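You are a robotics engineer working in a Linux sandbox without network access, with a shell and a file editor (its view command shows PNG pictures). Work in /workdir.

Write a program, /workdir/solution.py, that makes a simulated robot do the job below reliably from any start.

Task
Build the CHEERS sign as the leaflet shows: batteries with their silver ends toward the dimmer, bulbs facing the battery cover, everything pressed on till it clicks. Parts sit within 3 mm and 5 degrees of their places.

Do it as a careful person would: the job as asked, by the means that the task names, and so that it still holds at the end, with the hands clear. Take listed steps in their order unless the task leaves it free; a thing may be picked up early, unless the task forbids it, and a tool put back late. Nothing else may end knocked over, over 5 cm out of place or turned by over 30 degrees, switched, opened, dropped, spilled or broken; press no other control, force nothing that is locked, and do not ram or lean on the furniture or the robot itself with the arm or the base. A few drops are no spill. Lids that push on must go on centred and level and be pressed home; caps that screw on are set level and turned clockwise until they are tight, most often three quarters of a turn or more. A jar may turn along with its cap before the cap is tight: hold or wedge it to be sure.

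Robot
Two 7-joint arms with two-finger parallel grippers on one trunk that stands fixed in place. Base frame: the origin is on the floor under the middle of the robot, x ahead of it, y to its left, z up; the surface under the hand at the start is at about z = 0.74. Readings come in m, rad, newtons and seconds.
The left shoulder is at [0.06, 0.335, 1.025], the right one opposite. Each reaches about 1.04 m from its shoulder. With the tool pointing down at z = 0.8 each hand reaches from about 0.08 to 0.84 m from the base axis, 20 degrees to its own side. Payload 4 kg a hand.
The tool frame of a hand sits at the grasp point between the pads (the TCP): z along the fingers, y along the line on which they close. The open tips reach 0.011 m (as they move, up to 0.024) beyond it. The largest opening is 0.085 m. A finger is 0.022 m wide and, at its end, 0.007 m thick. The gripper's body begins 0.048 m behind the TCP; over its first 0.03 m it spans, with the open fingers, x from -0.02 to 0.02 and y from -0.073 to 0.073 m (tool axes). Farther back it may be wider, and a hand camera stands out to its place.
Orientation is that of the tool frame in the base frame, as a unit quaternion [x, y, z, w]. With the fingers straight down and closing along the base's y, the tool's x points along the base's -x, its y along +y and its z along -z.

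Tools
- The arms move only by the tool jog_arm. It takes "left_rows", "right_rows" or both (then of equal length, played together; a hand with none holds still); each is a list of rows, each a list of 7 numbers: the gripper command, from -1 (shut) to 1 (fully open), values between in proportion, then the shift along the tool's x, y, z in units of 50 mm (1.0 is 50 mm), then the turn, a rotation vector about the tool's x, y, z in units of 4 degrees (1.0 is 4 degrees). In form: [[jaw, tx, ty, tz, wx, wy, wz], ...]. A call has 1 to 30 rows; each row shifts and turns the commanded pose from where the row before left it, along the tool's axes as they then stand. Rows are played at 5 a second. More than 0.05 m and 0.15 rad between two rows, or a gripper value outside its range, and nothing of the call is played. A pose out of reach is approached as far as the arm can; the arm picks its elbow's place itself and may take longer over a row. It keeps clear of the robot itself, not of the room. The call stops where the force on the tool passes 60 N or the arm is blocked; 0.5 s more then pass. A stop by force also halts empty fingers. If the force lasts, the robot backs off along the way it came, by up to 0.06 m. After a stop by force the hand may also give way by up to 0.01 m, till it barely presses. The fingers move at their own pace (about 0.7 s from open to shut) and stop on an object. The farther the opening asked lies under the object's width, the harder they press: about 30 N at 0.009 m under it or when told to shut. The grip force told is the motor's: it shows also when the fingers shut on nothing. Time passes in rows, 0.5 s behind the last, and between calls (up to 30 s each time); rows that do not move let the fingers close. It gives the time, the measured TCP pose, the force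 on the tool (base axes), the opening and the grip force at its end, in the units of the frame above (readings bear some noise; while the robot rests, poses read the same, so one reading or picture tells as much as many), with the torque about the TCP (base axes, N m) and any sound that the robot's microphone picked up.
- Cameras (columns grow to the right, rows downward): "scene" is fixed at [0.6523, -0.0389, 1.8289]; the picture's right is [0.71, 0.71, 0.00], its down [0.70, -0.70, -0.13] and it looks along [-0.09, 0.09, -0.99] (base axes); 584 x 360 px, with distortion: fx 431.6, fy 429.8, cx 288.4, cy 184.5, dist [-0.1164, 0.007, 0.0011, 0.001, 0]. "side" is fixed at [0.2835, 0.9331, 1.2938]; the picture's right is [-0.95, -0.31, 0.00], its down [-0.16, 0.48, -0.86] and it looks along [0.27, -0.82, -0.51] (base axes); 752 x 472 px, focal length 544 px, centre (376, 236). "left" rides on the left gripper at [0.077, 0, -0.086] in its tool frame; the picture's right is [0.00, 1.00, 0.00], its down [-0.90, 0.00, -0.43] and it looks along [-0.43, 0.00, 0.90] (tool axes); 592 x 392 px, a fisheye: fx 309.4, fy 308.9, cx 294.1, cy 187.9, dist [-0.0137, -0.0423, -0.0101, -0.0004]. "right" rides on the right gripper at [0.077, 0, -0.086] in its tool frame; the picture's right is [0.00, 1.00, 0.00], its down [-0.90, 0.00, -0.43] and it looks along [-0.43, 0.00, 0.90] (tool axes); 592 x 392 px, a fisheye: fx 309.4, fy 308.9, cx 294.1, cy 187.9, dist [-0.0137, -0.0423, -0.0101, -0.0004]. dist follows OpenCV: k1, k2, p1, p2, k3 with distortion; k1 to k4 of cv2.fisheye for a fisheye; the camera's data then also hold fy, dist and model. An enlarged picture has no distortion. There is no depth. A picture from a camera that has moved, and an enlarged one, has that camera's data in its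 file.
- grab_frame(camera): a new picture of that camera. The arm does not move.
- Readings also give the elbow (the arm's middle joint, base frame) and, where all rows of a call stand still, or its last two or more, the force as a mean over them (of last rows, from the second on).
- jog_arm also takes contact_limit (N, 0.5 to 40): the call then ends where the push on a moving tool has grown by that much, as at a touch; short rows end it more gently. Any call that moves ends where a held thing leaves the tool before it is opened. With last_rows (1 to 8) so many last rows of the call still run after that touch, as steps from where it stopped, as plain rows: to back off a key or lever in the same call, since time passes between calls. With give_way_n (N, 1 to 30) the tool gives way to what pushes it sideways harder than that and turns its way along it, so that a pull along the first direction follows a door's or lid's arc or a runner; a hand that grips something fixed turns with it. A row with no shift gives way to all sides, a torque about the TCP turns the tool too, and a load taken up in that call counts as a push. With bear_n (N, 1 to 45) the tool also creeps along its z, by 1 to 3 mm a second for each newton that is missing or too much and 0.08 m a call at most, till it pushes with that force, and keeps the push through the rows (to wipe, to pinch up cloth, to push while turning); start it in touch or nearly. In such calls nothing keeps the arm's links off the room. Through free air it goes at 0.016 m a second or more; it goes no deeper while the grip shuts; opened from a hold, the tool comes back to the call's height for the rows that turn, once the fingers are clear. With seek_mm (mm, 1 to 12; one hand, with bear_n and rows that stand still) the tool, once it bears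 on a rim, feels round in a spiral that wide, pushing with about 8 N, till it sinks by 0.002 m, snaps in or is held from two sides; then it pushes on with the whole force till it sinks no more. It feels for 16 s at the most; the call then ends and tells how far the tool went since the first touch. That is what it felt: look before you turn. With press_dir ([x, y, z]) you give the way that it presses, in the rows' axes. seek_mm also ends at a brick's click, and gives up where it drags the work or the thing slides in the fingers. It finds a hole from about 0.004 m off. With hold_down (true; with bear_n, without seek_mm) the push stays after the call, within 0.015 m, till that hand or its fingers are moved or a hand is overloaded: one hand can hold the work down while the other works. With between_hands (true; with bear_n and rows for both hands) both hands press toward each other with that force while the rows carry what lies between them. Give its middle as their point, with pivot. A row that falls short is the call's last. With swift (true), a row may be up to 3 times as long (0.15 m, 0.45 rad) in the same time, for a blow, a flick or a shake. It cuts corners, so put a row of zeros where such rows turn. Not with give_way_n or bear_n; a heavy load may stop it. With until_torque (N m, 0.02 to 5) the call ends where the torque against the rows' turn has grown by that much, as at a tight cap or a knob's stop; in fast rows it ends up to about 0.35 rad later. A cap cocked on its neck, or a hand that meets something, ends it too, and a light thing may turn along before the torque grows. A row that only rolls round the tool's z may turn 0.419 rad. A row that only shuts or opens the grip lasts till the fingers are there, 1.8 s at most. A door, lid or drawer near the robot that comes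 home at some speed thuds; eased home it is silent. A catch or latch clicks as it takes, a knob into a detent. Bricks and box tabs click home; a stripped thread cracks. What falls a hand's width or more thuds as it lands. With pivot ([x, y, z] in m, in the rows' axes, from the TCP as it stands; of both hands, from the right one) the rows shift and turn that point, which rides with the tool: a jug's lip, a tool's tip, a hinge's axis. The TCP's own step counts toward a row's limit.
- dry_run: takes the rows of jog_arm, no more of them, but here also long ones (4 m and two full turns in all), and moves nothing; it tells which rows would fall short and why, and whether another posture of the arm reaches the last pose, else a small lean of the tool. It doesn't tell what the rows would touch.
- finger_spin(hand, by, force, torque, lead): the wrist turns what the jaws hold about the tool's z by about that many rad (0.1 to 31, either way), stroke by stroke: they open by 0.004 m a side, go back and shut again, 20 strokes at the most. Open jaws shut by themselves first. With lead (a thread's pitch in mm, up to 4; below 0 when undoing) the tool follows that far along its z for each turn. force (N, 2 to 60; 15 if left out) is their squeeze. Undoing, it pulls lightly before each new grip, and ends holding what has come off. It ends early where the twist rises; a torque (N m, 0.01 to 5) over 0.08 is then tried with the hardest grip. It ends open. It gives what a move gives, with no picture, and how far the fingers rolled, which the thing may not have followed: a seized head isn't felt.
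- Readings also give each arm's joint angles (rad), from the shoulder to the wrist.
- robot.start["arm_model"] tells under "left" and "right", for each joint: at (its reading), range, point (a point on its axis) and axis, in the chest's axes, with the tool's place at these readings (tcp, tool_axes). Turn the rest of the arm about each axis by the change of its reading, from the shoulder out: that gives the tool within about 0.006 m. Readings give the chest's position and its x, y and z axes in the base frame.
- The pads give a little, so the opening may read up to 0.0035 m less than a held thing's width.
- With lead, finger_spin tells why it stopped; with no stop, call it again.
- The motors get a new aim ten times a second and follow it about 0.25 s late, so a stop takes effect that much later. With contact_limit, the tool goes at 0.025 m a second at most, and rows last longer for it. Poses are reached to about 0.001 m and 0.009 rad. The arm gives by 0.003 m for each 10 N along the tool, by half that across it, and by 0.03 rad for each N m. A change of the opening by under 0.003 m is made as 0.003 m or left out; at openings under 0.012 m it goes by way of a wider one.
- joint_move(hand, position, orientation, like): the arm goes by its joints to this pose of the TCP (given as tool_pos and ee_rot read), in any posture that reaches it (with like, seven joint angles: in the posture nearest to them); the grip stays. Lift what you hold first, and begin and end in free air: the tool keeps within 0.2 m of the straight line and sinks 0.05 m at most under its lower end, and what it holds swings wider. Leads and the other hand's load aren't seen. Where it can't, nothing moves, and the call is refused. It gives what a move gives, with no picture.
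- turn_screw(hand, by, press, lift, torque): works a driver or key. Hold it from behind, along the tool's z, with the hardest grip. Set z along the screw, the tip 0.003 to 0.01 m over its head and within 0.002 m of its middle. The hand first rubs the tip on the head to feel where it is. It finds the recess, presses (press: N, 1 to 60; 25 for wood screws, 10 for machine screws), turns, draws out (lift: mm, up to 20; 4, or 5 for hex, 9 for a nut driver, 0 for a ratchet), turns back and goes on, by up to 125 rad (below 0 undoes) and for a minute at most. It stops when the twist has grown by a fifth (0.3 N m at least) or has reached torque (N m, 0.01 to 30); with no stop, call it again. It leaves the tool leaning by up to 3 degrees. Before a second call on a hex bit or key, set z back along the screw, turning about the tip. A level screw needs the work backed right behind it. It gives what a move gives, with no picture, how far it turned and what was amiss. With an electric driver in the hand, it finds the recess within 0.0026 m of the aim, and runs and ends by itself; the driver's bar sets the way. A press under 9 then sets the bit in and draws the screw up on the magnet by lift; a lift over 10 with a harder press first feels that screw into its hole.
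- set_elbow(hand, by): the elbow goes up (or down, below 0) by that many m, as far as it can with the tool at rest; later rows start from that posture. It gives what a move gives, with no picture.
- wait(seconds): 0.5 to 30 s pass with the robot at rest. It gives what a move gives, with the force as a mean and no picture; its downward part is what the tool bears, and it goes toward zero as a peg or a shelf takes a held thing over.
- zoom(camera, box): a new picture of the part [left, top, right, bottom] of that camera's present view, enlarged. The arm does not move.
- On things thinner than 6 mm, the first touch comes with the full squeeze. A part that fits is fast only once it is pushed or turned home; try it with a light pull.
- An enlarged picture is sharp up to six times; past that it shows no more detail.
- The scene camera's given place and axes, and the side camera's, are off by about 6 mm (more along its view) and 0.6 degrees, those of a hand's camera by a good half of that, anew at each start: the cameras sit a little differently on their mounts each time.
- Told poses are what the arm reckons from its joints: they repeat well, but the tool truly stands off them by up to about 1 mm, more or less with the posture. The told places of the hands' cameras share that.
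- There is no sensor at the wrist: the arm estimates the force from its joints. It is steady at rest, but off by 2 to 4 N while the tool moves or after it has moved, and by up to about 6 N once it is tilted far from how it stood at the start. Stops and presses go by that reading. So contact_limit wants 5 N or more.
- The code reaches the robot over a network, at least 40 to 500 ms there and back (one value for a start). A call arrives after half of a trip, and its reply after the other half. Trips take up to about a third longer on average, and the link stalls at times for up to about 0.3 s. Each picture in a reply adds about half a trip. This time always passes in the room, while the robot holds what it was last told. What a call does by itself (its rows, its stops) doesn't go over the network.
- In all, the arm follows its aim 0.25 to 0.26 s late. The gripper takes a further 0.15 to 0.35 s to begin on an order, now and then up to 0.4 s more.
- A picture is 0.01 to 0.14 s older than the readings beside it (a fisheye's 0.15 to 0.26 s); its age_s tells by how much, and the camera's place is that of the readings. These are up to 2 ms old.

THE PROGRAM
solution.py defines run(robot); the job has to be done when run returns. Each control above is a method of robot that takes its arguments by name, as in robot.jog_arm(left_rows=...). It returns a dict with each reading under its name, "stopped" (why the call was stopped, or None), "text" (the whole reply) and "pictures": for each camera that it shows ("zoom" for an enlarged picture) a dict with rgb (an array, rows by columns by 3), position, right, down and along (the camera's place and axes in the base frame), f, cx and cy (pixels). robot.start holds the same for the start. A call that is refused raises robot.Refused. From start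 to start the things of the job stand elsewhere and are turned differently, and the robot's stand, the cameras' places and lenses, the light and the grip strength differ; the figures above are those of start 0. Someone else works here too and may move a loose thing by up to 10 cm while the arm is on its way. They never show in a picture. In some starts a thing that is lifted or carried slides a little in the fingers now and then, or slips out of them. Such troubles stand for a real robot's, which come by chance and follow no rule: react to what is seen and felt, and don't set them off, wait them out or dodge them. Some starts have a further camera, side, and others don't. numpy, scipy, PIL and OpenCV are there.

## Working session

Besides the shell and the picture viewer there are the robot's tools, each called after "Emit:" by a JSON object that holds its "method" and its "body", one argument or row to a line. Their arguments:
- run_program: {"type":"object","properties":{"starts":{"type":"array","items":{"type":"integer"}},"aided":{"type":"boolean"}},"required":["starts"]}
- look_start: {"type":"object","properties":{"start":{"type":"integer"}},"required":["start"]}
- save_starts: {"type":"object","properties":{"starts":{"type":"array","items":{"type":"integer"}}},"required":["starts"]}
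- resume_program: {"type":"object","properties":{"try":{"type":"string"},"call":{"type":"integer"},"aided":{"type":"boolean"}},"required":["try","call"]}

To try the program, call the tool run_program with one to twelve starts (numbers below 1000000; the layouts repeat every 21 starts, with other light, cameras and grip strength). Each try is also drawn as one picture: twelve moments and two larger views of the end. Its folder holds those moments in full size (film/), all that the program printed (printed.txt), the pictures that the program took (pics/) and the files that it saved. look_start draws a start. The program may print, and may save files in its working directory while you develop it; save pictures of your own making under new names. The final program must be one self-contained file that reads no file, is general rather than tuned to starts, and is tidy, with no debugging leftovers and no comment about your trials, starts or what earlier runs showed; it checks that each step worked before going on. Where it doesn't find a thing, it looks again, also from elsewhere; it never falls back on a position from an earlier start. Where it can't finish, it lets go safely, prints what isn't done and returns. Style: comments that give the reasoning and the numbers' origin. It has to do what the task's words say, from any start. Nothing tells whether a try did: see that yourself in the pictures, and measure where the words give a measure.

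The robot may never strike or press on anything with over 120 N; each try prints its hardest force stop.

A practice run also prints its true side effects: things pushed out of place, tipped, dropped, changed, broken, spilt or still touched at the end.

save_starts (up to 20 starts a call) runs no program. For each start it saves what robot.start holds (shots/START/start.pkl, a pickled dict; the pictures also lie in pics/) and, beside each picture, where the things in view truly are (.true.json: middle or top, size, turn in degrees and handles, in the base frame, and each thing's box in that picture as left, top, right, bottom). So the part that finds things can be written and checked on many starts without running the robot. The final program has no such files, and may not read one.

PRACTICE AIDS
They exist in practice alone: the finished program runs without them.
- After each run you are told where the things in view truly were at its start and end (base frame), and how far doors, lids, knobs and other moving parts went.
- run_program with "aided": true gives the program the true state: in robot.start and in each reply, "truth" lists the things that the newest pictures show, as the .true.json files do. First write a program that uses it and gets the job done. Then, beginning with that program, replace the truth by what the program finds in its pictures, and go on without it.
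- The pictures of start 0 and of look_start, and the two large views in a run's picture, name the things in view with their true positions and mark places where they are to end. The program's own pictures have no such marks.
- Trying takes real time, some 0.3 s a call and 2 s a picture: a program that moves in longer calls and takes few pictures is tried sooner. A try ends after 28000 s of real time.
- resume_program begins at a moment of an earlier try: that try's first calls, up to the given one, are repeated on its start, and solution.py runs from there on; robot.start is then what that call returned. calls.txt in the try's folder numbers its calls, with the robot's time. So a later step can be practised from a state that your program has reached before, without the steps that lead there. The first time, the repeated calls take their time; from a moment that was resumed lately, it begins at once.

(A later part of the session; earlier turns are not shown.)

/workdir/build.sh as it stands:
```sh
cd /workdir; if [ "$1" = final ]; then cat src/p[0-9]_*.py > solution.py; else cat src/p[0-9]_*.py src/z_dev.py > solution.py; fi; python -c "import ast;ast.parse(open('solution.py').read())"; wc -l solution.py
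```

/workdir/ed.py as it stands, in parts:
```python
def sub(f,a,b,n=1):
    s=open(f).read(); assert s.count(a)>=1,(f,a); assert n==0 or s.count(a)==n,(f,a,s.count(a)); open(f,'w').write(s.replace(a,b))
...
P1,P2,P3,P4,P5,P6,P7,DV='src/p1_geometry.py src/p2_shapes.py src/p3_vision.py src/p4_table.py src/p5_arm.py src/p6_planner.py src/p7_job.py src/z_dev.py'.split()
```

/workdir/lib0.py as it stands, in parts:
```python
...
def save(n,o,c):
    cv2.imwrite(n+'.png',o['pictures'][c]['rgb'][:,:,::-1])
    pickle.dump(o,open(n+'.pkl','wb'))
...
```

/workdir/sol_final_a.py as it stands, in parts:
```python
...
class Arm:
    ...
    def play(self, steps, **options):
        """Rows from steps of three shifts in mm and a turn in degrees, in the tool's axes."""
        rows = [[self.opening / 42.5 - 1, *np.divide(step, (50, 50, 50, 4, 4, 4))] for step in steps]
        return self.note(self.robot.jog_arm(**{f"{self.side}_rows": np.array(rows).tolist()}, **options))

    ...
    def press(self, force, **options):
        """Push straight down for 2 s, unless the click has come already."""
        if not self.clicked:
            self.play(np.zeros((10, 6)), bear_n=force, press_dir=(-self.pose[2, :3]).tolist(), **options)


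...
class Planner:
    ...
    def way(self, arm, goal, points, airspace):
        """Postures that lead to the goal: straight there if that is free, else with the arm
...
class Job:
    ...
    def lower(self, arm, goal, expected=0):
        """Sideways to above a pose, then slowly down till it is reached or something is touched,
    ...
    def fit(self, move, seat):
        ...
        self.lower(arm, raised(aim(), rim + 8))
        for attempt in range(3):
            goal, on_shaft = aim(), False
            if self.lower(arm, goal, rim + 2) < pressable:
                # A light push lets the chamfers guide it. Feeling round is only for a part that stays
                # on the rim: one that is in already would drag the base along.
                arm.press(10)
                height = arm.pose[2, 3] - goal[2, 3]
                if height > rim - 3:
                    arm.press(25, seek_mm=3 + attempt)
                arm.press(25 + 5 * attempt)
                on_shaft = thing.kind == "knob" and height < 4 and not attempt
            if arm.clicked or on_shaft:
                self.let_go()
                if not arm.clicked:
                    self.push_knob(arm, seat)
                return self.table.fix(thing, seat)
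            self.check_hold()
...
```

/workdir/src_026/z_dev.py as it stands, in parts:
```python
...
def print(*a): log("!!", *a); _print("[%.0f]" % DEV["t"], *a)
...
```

View /workdir/runs/027_start20/film.png

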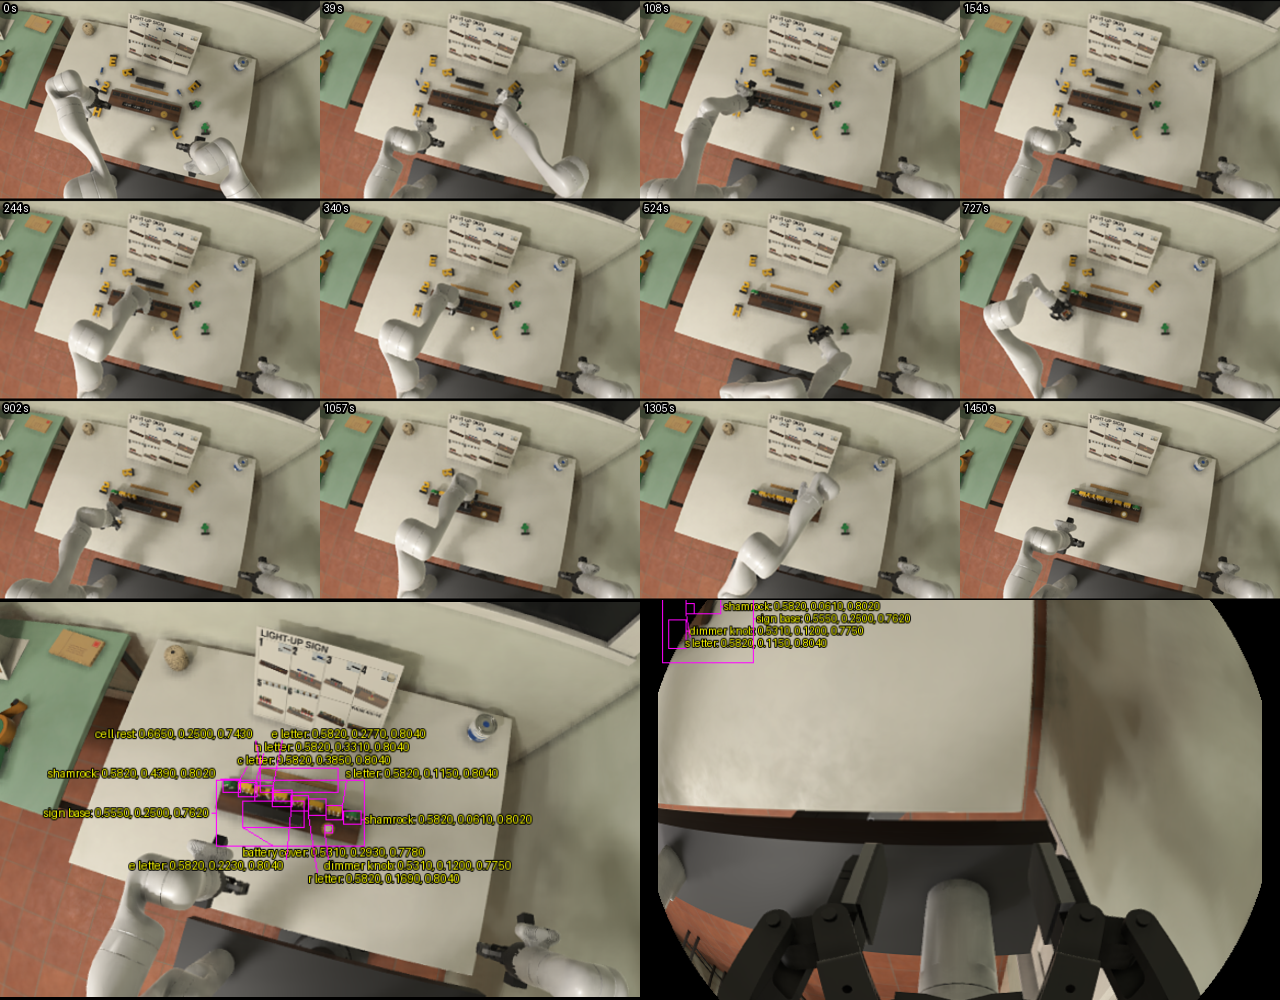

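```bash
cd /workdir && ls runs/027_start20/pics | head -60; cat runs/027_start20/printed.txt
```

```text
000_left.json
000_left.png
000_right.json
000_right.png
000_scene.json
000_scene.png
000_side.json
000_side.png
006_zoom.json
006_zoom.png
010_zoom.json
010_zoom.png
016_zoom.json
016_zoom.png
022_zoom.json
022_zoom.png
027_zoom.json
027_zoom.png
031_zoom.json
031_zoom.png
035_zoom.json
035_zoom.png
039_zoom.json
039_zoom.png
043_zoom.json
043_zoom.png
046_zoom.json
046_zoom.png
050_zoom.json
050_zoom.png
053_zoom.json
053_zoom.png
058_zoom.json
058_zoom.png
063_zoom.json
063_zoom.png
067_zoom.json
067_zoom.png
070_zoom.json
070_zoom.png
075_zoom.json
075_zoom.png
079_zoom.json
079_zoom.png
086_zoom.json
086_zoom.png
098_zoom.json
098_zoom.png
103_zoom.json
103_zoom.png
112_zoom.json
112_zoom.png
118_zoom.json
118_zoom.png
128_zoom.json
128_zoom.png
134_zoom.json
134_zoom.png
143_zoom.json
143_zoom.png
Setback: the C has slipped out of the fingers
Setback: the H has slipped out of the fingers
Setback: the H has slipped out of the fingers
```

```bash
cd /workdir && ls runs/027_start20/pics | grep png | sed -n 22,44p | tr '\n' ' '; python - <<'E'
from PIL import Image
import glob
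fs=sorted(glob.glob('runs/027_start20/pics/*_zoom.png'))
sel=fs[20:32]
print([f[-12:-9] for f in sel], Image.open(sel[0]).size)
W=Image.new('RGB',(4*400,3*400))
for i,f in enumerate(sel):
    W.paste(Image.open(f).resize((400,400)),(i%4*400,i//4*400))
W.save('v/a.png')
E
```

```text
079_zoom.png 086_zoom.png 098_zoom.png 103_zoom.png 112_zoom.png 118_zoom.png 128_zoom.png 134_zoom.png 143_zoom.png 149_zoom.png 159_zoom.png 165_zoom.png 173_zoom.png 179_zoom.png 189_zoom.png 193_zoom.png 203_zoom.png 209_zoom.png 218_zoom.png 224_zoom.png 234_zoom.png 240_zoom.png 252_zoom.png ['103', '112', '118', '128', '134', '143', '149', '159', '165', '173', '179', '189'] (592, 592)
```

View /workdir/v/a.png

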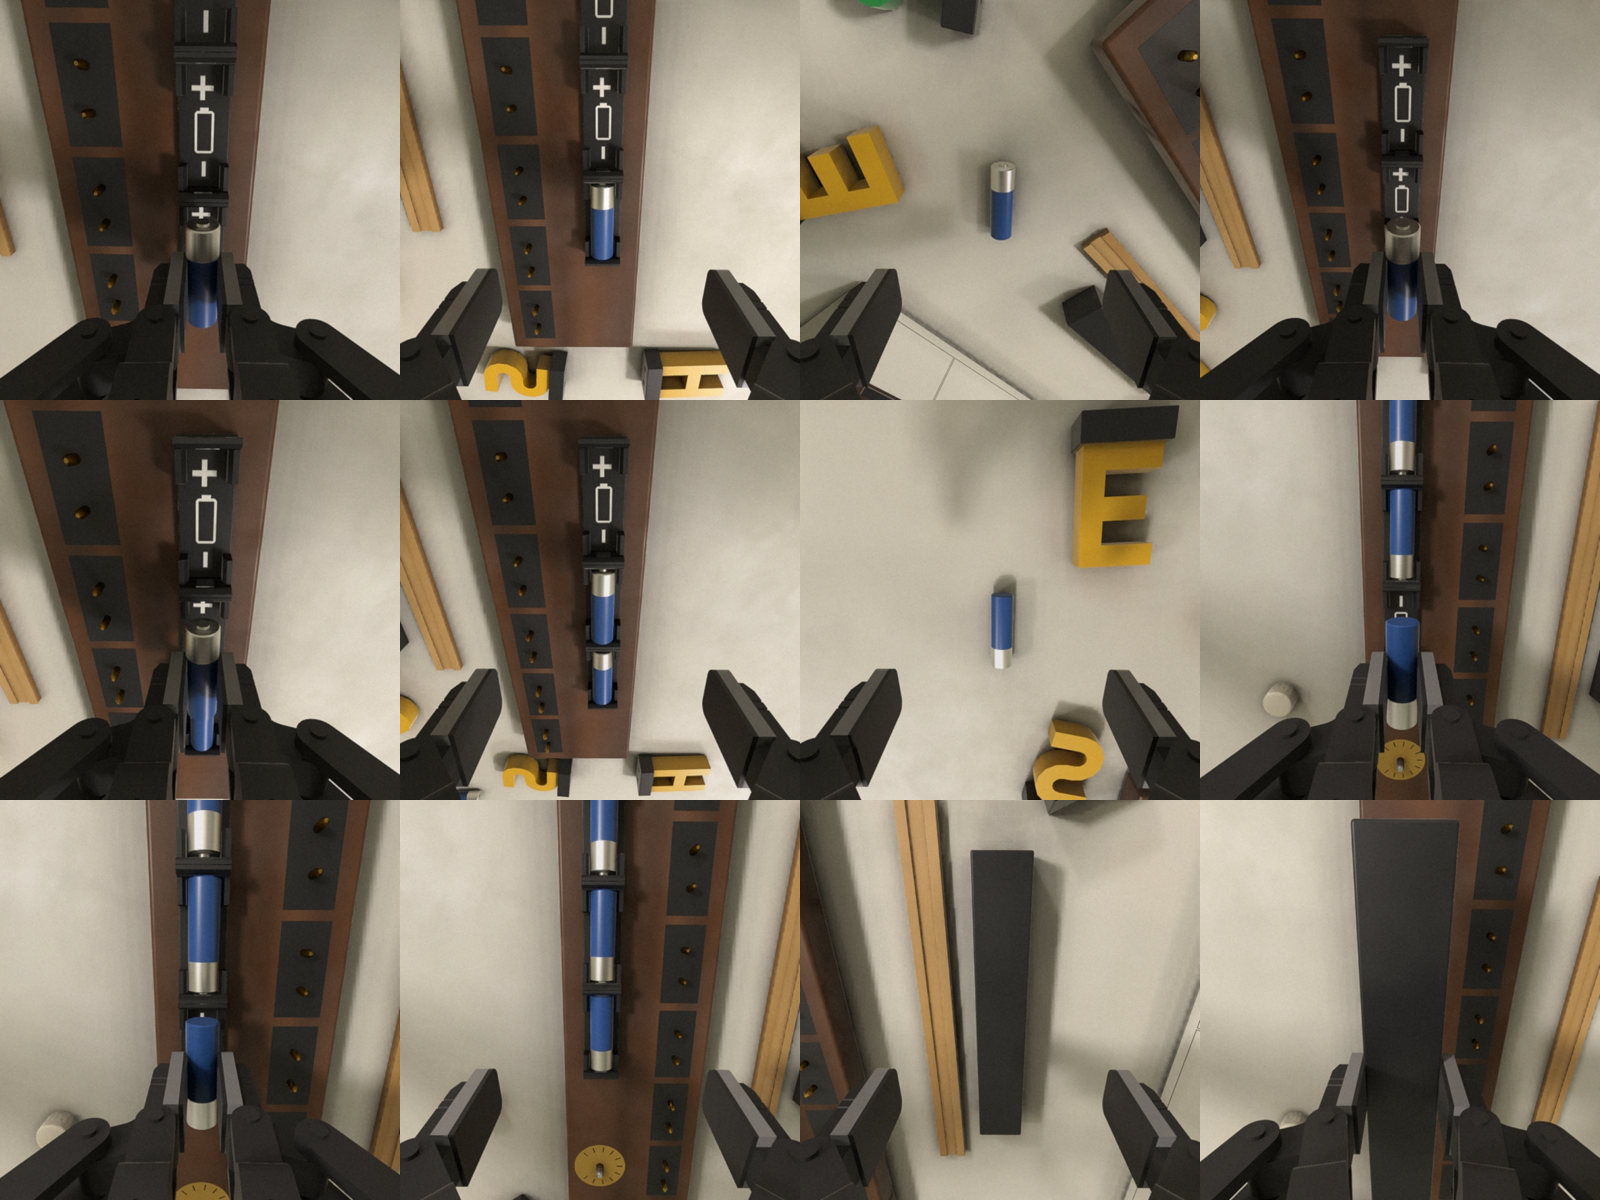

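```bash
cd /workdir && cat > solution.py <<'E'
def run(robot):
    print(robot.start.get("text", "")[:1500])
    for cam in ("left", "scene"):
        r = robot.grab_frame(camera=cam)
        for t in r["truth"]:
            if "batter" in str(t).lower() or "base" in str(t).lower():
                print(t)
E
```

```text
(no output)
```

Emit:
{"method": "resume_program", "body": {
  "try": "027_start20",
  "call": 142,
  "aided": true
}}

```text
start 20: the program ran to its end; ended at 305 s after 2 calls; force stops 0; side effects: none; picture: runs/028_start20/film.png
truly, at the start (base frame, m): battery middle [0.63, 0.594, 0.747], turned 42.0 degrees; battery middle [0.709, 0.589, 0.747], turned -173.0 degrees; battery middle [0.692, 0.059, 0.747], turned -134.0 degrees; battery cover middle [0.708, 0.257, 0.751], turned -91.0 degrees; dimmer knob middle [0.432, 0.165, 0.749], turned -173.0 degrees; shamrock middle [0.643, -0.056, 0.751], turned 36.0 degrees; c letter middle [0.444, 0.022, 0.751], turned -52.0 degrees; h letter middle [0.452, 0.527, 0.751], turned -90.0 degrees; e letter middle [0.798, 0.536, 0.751], turned -80.0 degrees; e letter middle [0.754, -0.025, 0.751], turned -122.0 degrees; r letter middle [0.741, 0.411, 0.751], turned -158.0 degrees; s letter middle [0.604, 0.527, 0.751], turned 84.0 degrees; shamrock middle [0.509, -0.144, 0.751], turned 105.0 degrees; sign base middle [0.555, 0.25, 0.762], turned -90.0 degrees; cell rest middle [0.665, 0.25, 0.743], turned -90.0 degrees
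truly, at the end (base frame, m): battery middle [0.531, 0.351, 0.777], turned -90.0 degrees; battery middle [0.531, 0.235, 0.777], turned -90.0 degrees; battery middle [0.531, 0.293, 0.779], turned -90.0 degrees; battery cover middle [0.708, 0.257, 0.751], turned -91.0 degrees; dimmer knob middle [0.432, 0.165, 0.749], turned -173.0 degrees; shamrock middle [0.643, -0.056, 0.751], turned 36.0 degrees; c letter middle [0.444, 0.022, 0.751], turned -52.0 degrees; h letter middle [0.452, 0.527, 0.751], turned -90.0 degrees; e letter middle [0.798, 0.536, 0.751], turned -80.0 degrees; e letter middle [0.754, -0.025, 0.751], turned -122.0 degrees; r letter middle [0.741, 0.411, 0.751], turned -158.0 degrees; s letter middle [0.604, 0.527, 0.751], turned 84.0 degrees; shamrock middle [0.509, -0.144, 0.751], turned 105.0 degrees; sign base middle [0.555, 0.25, 0.762], turned -90.0 degrees; cell rest middle [0.665, 0.25, 0.743], turned -90.0 degrees; leaflet middle [0.93, 0.242, 0.873], turned -93.0 degrees
1.40 times; it has an f, cx and cy of its own
{'name': 'battery', 'centre': [0.531, 0.351, 0.777], 'size': [0.05, 0.014, 0.014], 'yaw': -90.0, 'tilt': 1, 'foot_top_z': [0.77, 0.784]}
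{'name': 'battery', 'centre': [0.531, 0.235, 0.777], 'size': [0.05, 0.014, 0.014], 'yaw': -90.0, 'tilt': 1, 'foot_top_z': [0.77, 0.784]}
{'name': 'battery', 'centre': [0.531, 0.293, 0.779], 'size': [0.05, 0.014, 0.014], 'yaw': -90.0, 'tilt': 1, 'foot_top_z': [0.771, 0.786]}
{'name': 'battery cover', 'centre': [0.708, 0.257, 0.751], 'size': [0.184, 0.031, 0.023], 'yaw': -91.0, 'tilt': 0, 'foot_top_z': [0.74, 0.763]}
{'name': 'sign base', 'centre': [0.555, 0.25, 0.762], 'size': [0.45, 0.1, 0.045], 'yaw': -90.0, 'tilt': 0, 'foot_top_z': [0.74, 0.785]}
{'name': 'battery', 'centre': [0.531, 0.351, 0.777], 'size': [0.05, 0.014, 0.014], 'yaw': -90.0, 'tilt': 1, 'foot_top_z': [0.77, 0.784]}
{'name': 'battery', 'centre': [0.531, 0.235, 0.777], 'size': [0.05, 0.014, 0.014], 'yaw': -90.0, 'tilt': 1, 'foot_top_z': [0.77, 0.784]}
{'name': 'battery', 'centre': [0.531, 0.293, 0.779], 'size': [0.05, 0.014, 0.014], 'yaw': -90.0, 'tilt': 1, 'foot_top_z': [0.771, 0.786]}
{'name': 'battery cover', 'centre': [0.708, 0.257, 0.751], 'size': [0.184, 0.031, 0.023], 'yaw': -91.0, 'tilt': 0, 'foot_top_z': [0.74, 0.763]}
{'name': 'sign base', 'centre': [0.555, 0.25, 0.762], 'size': [0.45, 0.1, 0.045], 'yaw': -90.0, 'tilt': 0, 'foot_top_z': [0.74, 0.785]}
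```

```bash
cd /workdir && cat > solution.py <<'E'
import numpy as np
from scipy.spatial.transform import Rotation
def run(robot):
    print(robot.start.get("text", "")[:900])
    R = Rotation.from_quat(robot.start["left_ee_rot"]).as_matrix()
    def show():
        r = robot.grab_frame(camera="left")
        for t in r["truth"]:
            if t["name"] == "battery" and abs(t["centre"][1] - .293) < .01: print(t)
    show()
    for f in (10, 18, 25):
        r = robot.jog_arm(left_rows=[[-1,0,0,0,0,0,0]]*10, bear_n=f, press_dir=(-R[2]).tolist())
        print(f, r["left_tool_pos"], r["left_wrist_force"], [l for l in r["text"].splitlines() if l.startswith("heard")])
        show()
    r = robot.jog_arm(left_rows=[[28/42.5-1,0,0,0,0,0,0]])
    print([l for l in r["text"].splitlines() if l.startswith("heard")])
    show()
E
```

```text
(no output)
```

Emit:
{"method": "resume_program", "body": {
  "try": "027_start20",
  "call": 110,
  "aided": true
}}

```text
start 20: the program ran to its end; ended at 256 s after 9 calls; force stops 0; side effects: none; picture: runs/029_start20/film.png
truly, at the start (base frame, m): battery middle [0.63, 0.594, 0.747], turned 42.0 degrees; battery middle [0.709, 0.589, 0.747], turned -173.0 degrees; battery middle [0.692, 0.059, 0.747], turned -134.0 degrees; battery cover middle [0.708, 0.257, 0.751], turned -91.0 degrees; dimmer knob middle [0.432, 0.165, 0.749], turned -173.0 degrees; shamrock middle [0.643, -0.056, 0.751], turned 36.0 degrees; c letter middle [0.444, 0.022, 0.751], turned -52.0 degrees; h letter middle [0.452, 0.527, 0.751], turned -90.0 degrees; e letter middle [0.798, 0.536, 0.751], turned -80.0 degrees; e letter middle [0.754, -0.025, 0.751], turned -122.0 degrees; r letter middle [0.741, 0.411, 0.751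], turned -158.0 degrees; s letter middle [0.604, 0.527, 0.751], turned 84.0 degrees; shamrock middle [0.509, -0.144, 0.751], turned 105.0 degrees; sign base middle [0.555, 0.25, 0.762], turned -90.0 degrees; cell rest middle [0.665, 0.25, 0.743], turned -90.0 degrees
truly, at the end (base frame, m): battery middle [0.531, 0.351, 0.777], turned -90.0 degrees; battery middle [0.709, 0.589, 0.747], turned -173.0 degrees; battery middle [0.532, 0.293, 0.777], turned -90.0 degrees; battery cover middle [0.708, 0.257, 0.751], turned -91.0 degrees; dimmer knob middle [0.432, 0.165, 0.749], turned -173.0 degrees; shamrock middle [0.643, -0.056, 0.751], turned 36.0 degrees; c letter middle [0.444, 0.022, 0.751], turned -52.0 degrees; h letter middle [0.452, 0.527, 0.751], turned -90.0 degrees; e letter middle [0.798, 0.536, 0.751], turned -80.0 degrees; e letter middle [0.754, -0.025, 0.751], turned -122.0 degrees; r letter middle [0.741, 0.411, 0.751], turned -158.0 degrees; s letter middle [0.604, 0.527, 0.751], turned 84.0 degrees; shamrock middle [0.509, -0.144, 0.751], turned 105.0 degrees; sign base middle [0.555, 0.25, 0.762], turned -90.0 degrees; cell rest middle [0.665, 0.25, 0.743], turned -90.0 degrees; leaflet middle [0.93, 0.242, 0.873], turned -93.0 degrees
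time_s: 244.4
left_tool_pos: [0.5315, 0.291, 0.7991]
left_ee_rot: [-0.703, 0.707, 0.05, 0.051]
left_wrist_force: [-1.8, 3.0, 6.7]
left_mean force: [-1.41, 3.56, 7.72]
left_moment: [0.12, 0.28, 0.0]
left_width: 0.0139
left_finger_force: 34.5
left_joint angles: [0.173, 0.709, 0.002, 1.726, 0.208, 0.74, 1.248]
left_elbow: [0.3308, 0.2879, 1.344]
right_tool_pos: [0.3185, -0.3286, 0.9911]
right_ee_rot: [1.0, -0.002, 0.0, 0.0]
right_wrist_force: [1.0, 0.4, 1.2]
right_mean force: [0.99, 0.44, 1.13]
right_moment: [-0.21, 0.13, 0.16]
right_width: 0.0851
right_finger_force: 0.2
right_joint angles: [0.099, -0.051, 0.096, 2.1, 0.005, 1.093, -0.01]
right_elbow: [0.04, -0.337, 1.445]
left joints allow a turn about the tool's z of: [2.443, -5.411]
chest position: [-0.0, -0.0001, 1.0248]
chest axes: [[1.0, 0.0, 0.0002], [0.0, 1.0, 0.0], [-0.0002, 0.0, 1.0]]
heard: snap
{'name': 'battery', 'centre': [0.531, 0.293, 0.779], 'size': [0.05, 0.014, 0.014], 'yaw': -90.0, 'tilt': 1, 'foot_top_z': [0.771, 0.786]}
10 [0.5313, 0.2908, 0.7973] [-2.7, 4.4, 9.5] []
{'name': 'battery', 'centre': [0.531, 0.293, 0.777], 'size': [0.05, 0.014, 0.014], 'yaw': -90.0, 'tilt': 1, 'foot_top_z': [0.77, 0.784]}
18 [0.5314, 0.2908, 0.7969] [-5.0, 4.6, 17.3] []
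{'name': 'battery', 'centre': [0.531, 0.293, 0.777], 'size': [0.05, 0.014, 0.014], 'yaw': -90.0, 'tilt': 1, 'foot_top_z': [0.769, 0.784]}
25 [0.5317, 0.2908, 0.7955] [-7.0, 3.9, 25.2] []
{'name': 'battery', 'centre': [0.532, 0.293, 0.777], 'size': [0.05, 0.014, 0.014], 'yaw': -90.0, 'tilt': 10, 'foot_top_z': [0.768, 0.785]}
[]
{'name': 'battery', 'centre': [0.532, 0.293, 0.777], 'size': [0.05, 0.014, 0.014], 'yaw': -90.0, 'tilt': 11, 'foot_top_z': [0.769, 0.785]}
```

```bash
cd /workdir && cp sol_final_a.py solution.py && cat runs/0[12]*/printed.txt | grep -i "slip\|slid" | sed 's/^.*Setback/Setback/' | sort | uniq -c | sort -rn; ls -d runs/0[12]* | wc -l; grep -l -i "cover has sl" runs/*/printed.txt; cat runs/0[12]*/printed.txt | grep -i "setback\|giving" | grep -v "slip\|slid" | sed 's/^.*Setback/Setback/' | cut -c1-110 | sort | uniq -c | sort -rn | head -40; cat ed.py
```

```text
     24 Setback: the shamrock has slipped out of the fingers
     24 Setback: the E has slipped out of the fingers
     18 Setback: the battery has slid too far in the fingers
     17 Setback: the S has slipped out of the fingers
     16 Setback: the C has slipped out of the fingers
     15 Setback: the R has slid too far in the fingers
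     12 Setback: the battery has slipped out of the fingers
     11 Setback: the R has slipped out of the fingers
      9 Setback: the H has slipped out of the fingers
      6 Setback: the H has slid too far in the fingers
      6 Setback: the E has slid too far in the fingers
      4 Setback: the S has slid too far in the fingers
      2 Setback: the shamrock has slid too far in the fingers
      2 Setback: the knob has slipped out of the fingers
      2 Setback: the cover has slipped out of the fingers
      2 Setback: the C has slid too far in the fingers
      1 [1760] Giving up, as the R has slid too far in the fingers. Not done: R, S, shamrock
      1 Setback: the spot is taken, or the part has slid too far in the fingers
117
runs/021_start56/printed.txt
runs/025_start68/printed.txt
     38 Setback: it found no way there; nothing moved
     19 Setback: the E does not click home
     14 Setback: the battery is not where it was
     13 Setback: the shamrock comes no nearer to its place
     13 Setback: the H does not click home
     12 Setback: the fingers did not close on the battery as they should
     11 Setback: the knob is not where it was
     11 Setback: the C met something above the table
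     10 Setback: the shamrock met something above the table
     10 Setback: the fingers did not close on the knob as they should
     10 Setback: the H is not where it was
      8 Setback: the base is not to be seen
      8 Setback: the C met something above its seat
      8 Setback: the C is not where it was
      6 Setback: the base did not look as expected, and has been located anew
      5 Setback: there is no free way for the arm
      5 Setback: the fingers did not close on the E as they should
      5 Setback: the fingers did not close on the C as they should
      5 Setback: no way was found to bring the H to its place
      4 Setback: the knob does not click home
      4 Setback: the E lies otherwise than was thought
      4 Setback: the E is not where it was
      3 Setback: the shamrock lies otherwise than was thought
      3 Setback: the H lies otherwise than was thought
      3 Setback: the E met something above the table
      3 Setback: the C does not click home
      2 Setback: the shamrock is not where it was
      2 Setback: the fingers met something on their way to the cover
      2 Setback: the fingers did not close on the shamrock as they should
      2 Setback: the fingers did not close on the H as they should
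      2 Setback: the cover lies otherwise than was thought
      2 Setback: the cover is not where it was
      2 Setback: the cover does not click home
      2 Setback: the battery lies otherwise than was thought
      2 Setback: the battery does not click home
      2 Setback: the S is not where it was
      2 Setback: the R met something above the table
      2 Setback: the R is not where it was
      1 [966] Giving up, as the C met something above its seat. Not done: C, H, E, E, R, S, shamrock
      1 [4696] Giving up, as the shamrock comes no nearer to its place. Not done: shamrock, C, H, E, E, R, S, shamrock
def sub(f,a,b,n=1):
    s=open(f).read(); assert s.count(a)>=1,(f,a); assert n==0 or s.count(a)==n,(f,a,s.count(a)); open(f,'w').write(s.replace(a,b))
def between(f,a,b,new):
    s=open(f).read(); assert s.count(a)==1,(f,a,s.count(a)); i=s.index(a); j=s.index(b,i+1) if b else len(s); open(f,'w').write(s[:i]+new+s[j:])
P1,P2,P3,P4,P5,P6,P7,DV='src/p1_geometry.py src/p2_shapes.py src/p3_vision.py src/p4_table.py src/p5_arm.py src/p6_planner.py src/p7_job.py src/z_dev.py'.split()
```

```bash
cd /workdir && grep -c "Giving up" runs/021_start56/printed.txt runs/025_start68/printed.txt; python - <<'E'
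from ed import *
sub(P5,'''        """Push straight down for 2 s, unless the click has come already."""
        if not self.clicked:
            self.play(np.zeros((10, 6)), bear_n=force, press_dir=(-self.pose[2, :3]).tolist(), **options)
''','''        """Push straight down for 2 s. A catch takes about 1.5 above its seat, so once the click has
        come, a light push is enough to bring the part the rest of the way."""
        self.play(np.zeros((10, 6)), bear_n=10 if self.clicked else force,
                  press_dir=(-self.pose[2, :3]).tolist(), **options)
''')
sub(P7,'''                if height > rim - 3:
                    arm.press(25, seek_mm''','''                if height > rim - 3 and not arm.clicked:
                    arm.press(25, seek_mm''')
E
grep -n "press(" src/p*.py; sh build.sh final && awk 'length>110' solution.py | wc -l; cp solution.py sol_final_b.py
```

```text
runs/021_start56/printed.txt:0
runs/025_start68/printed.txt:0
src/p5_arm.py:126:    def press(self, force, **options):
src/p7_job.py:338:                arm.press(10)
src/p7_job.py:341:                    arm.press(25, seek_mm=3 + attempt)
src/p7_job.py:342:                arm.press(25 + 5 * attempt)
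src/p7_job.py:364:            arm.press(25)
src/p7_job.py:465:    with suppress(*job.setbacks):
2024 solution.py
0
```

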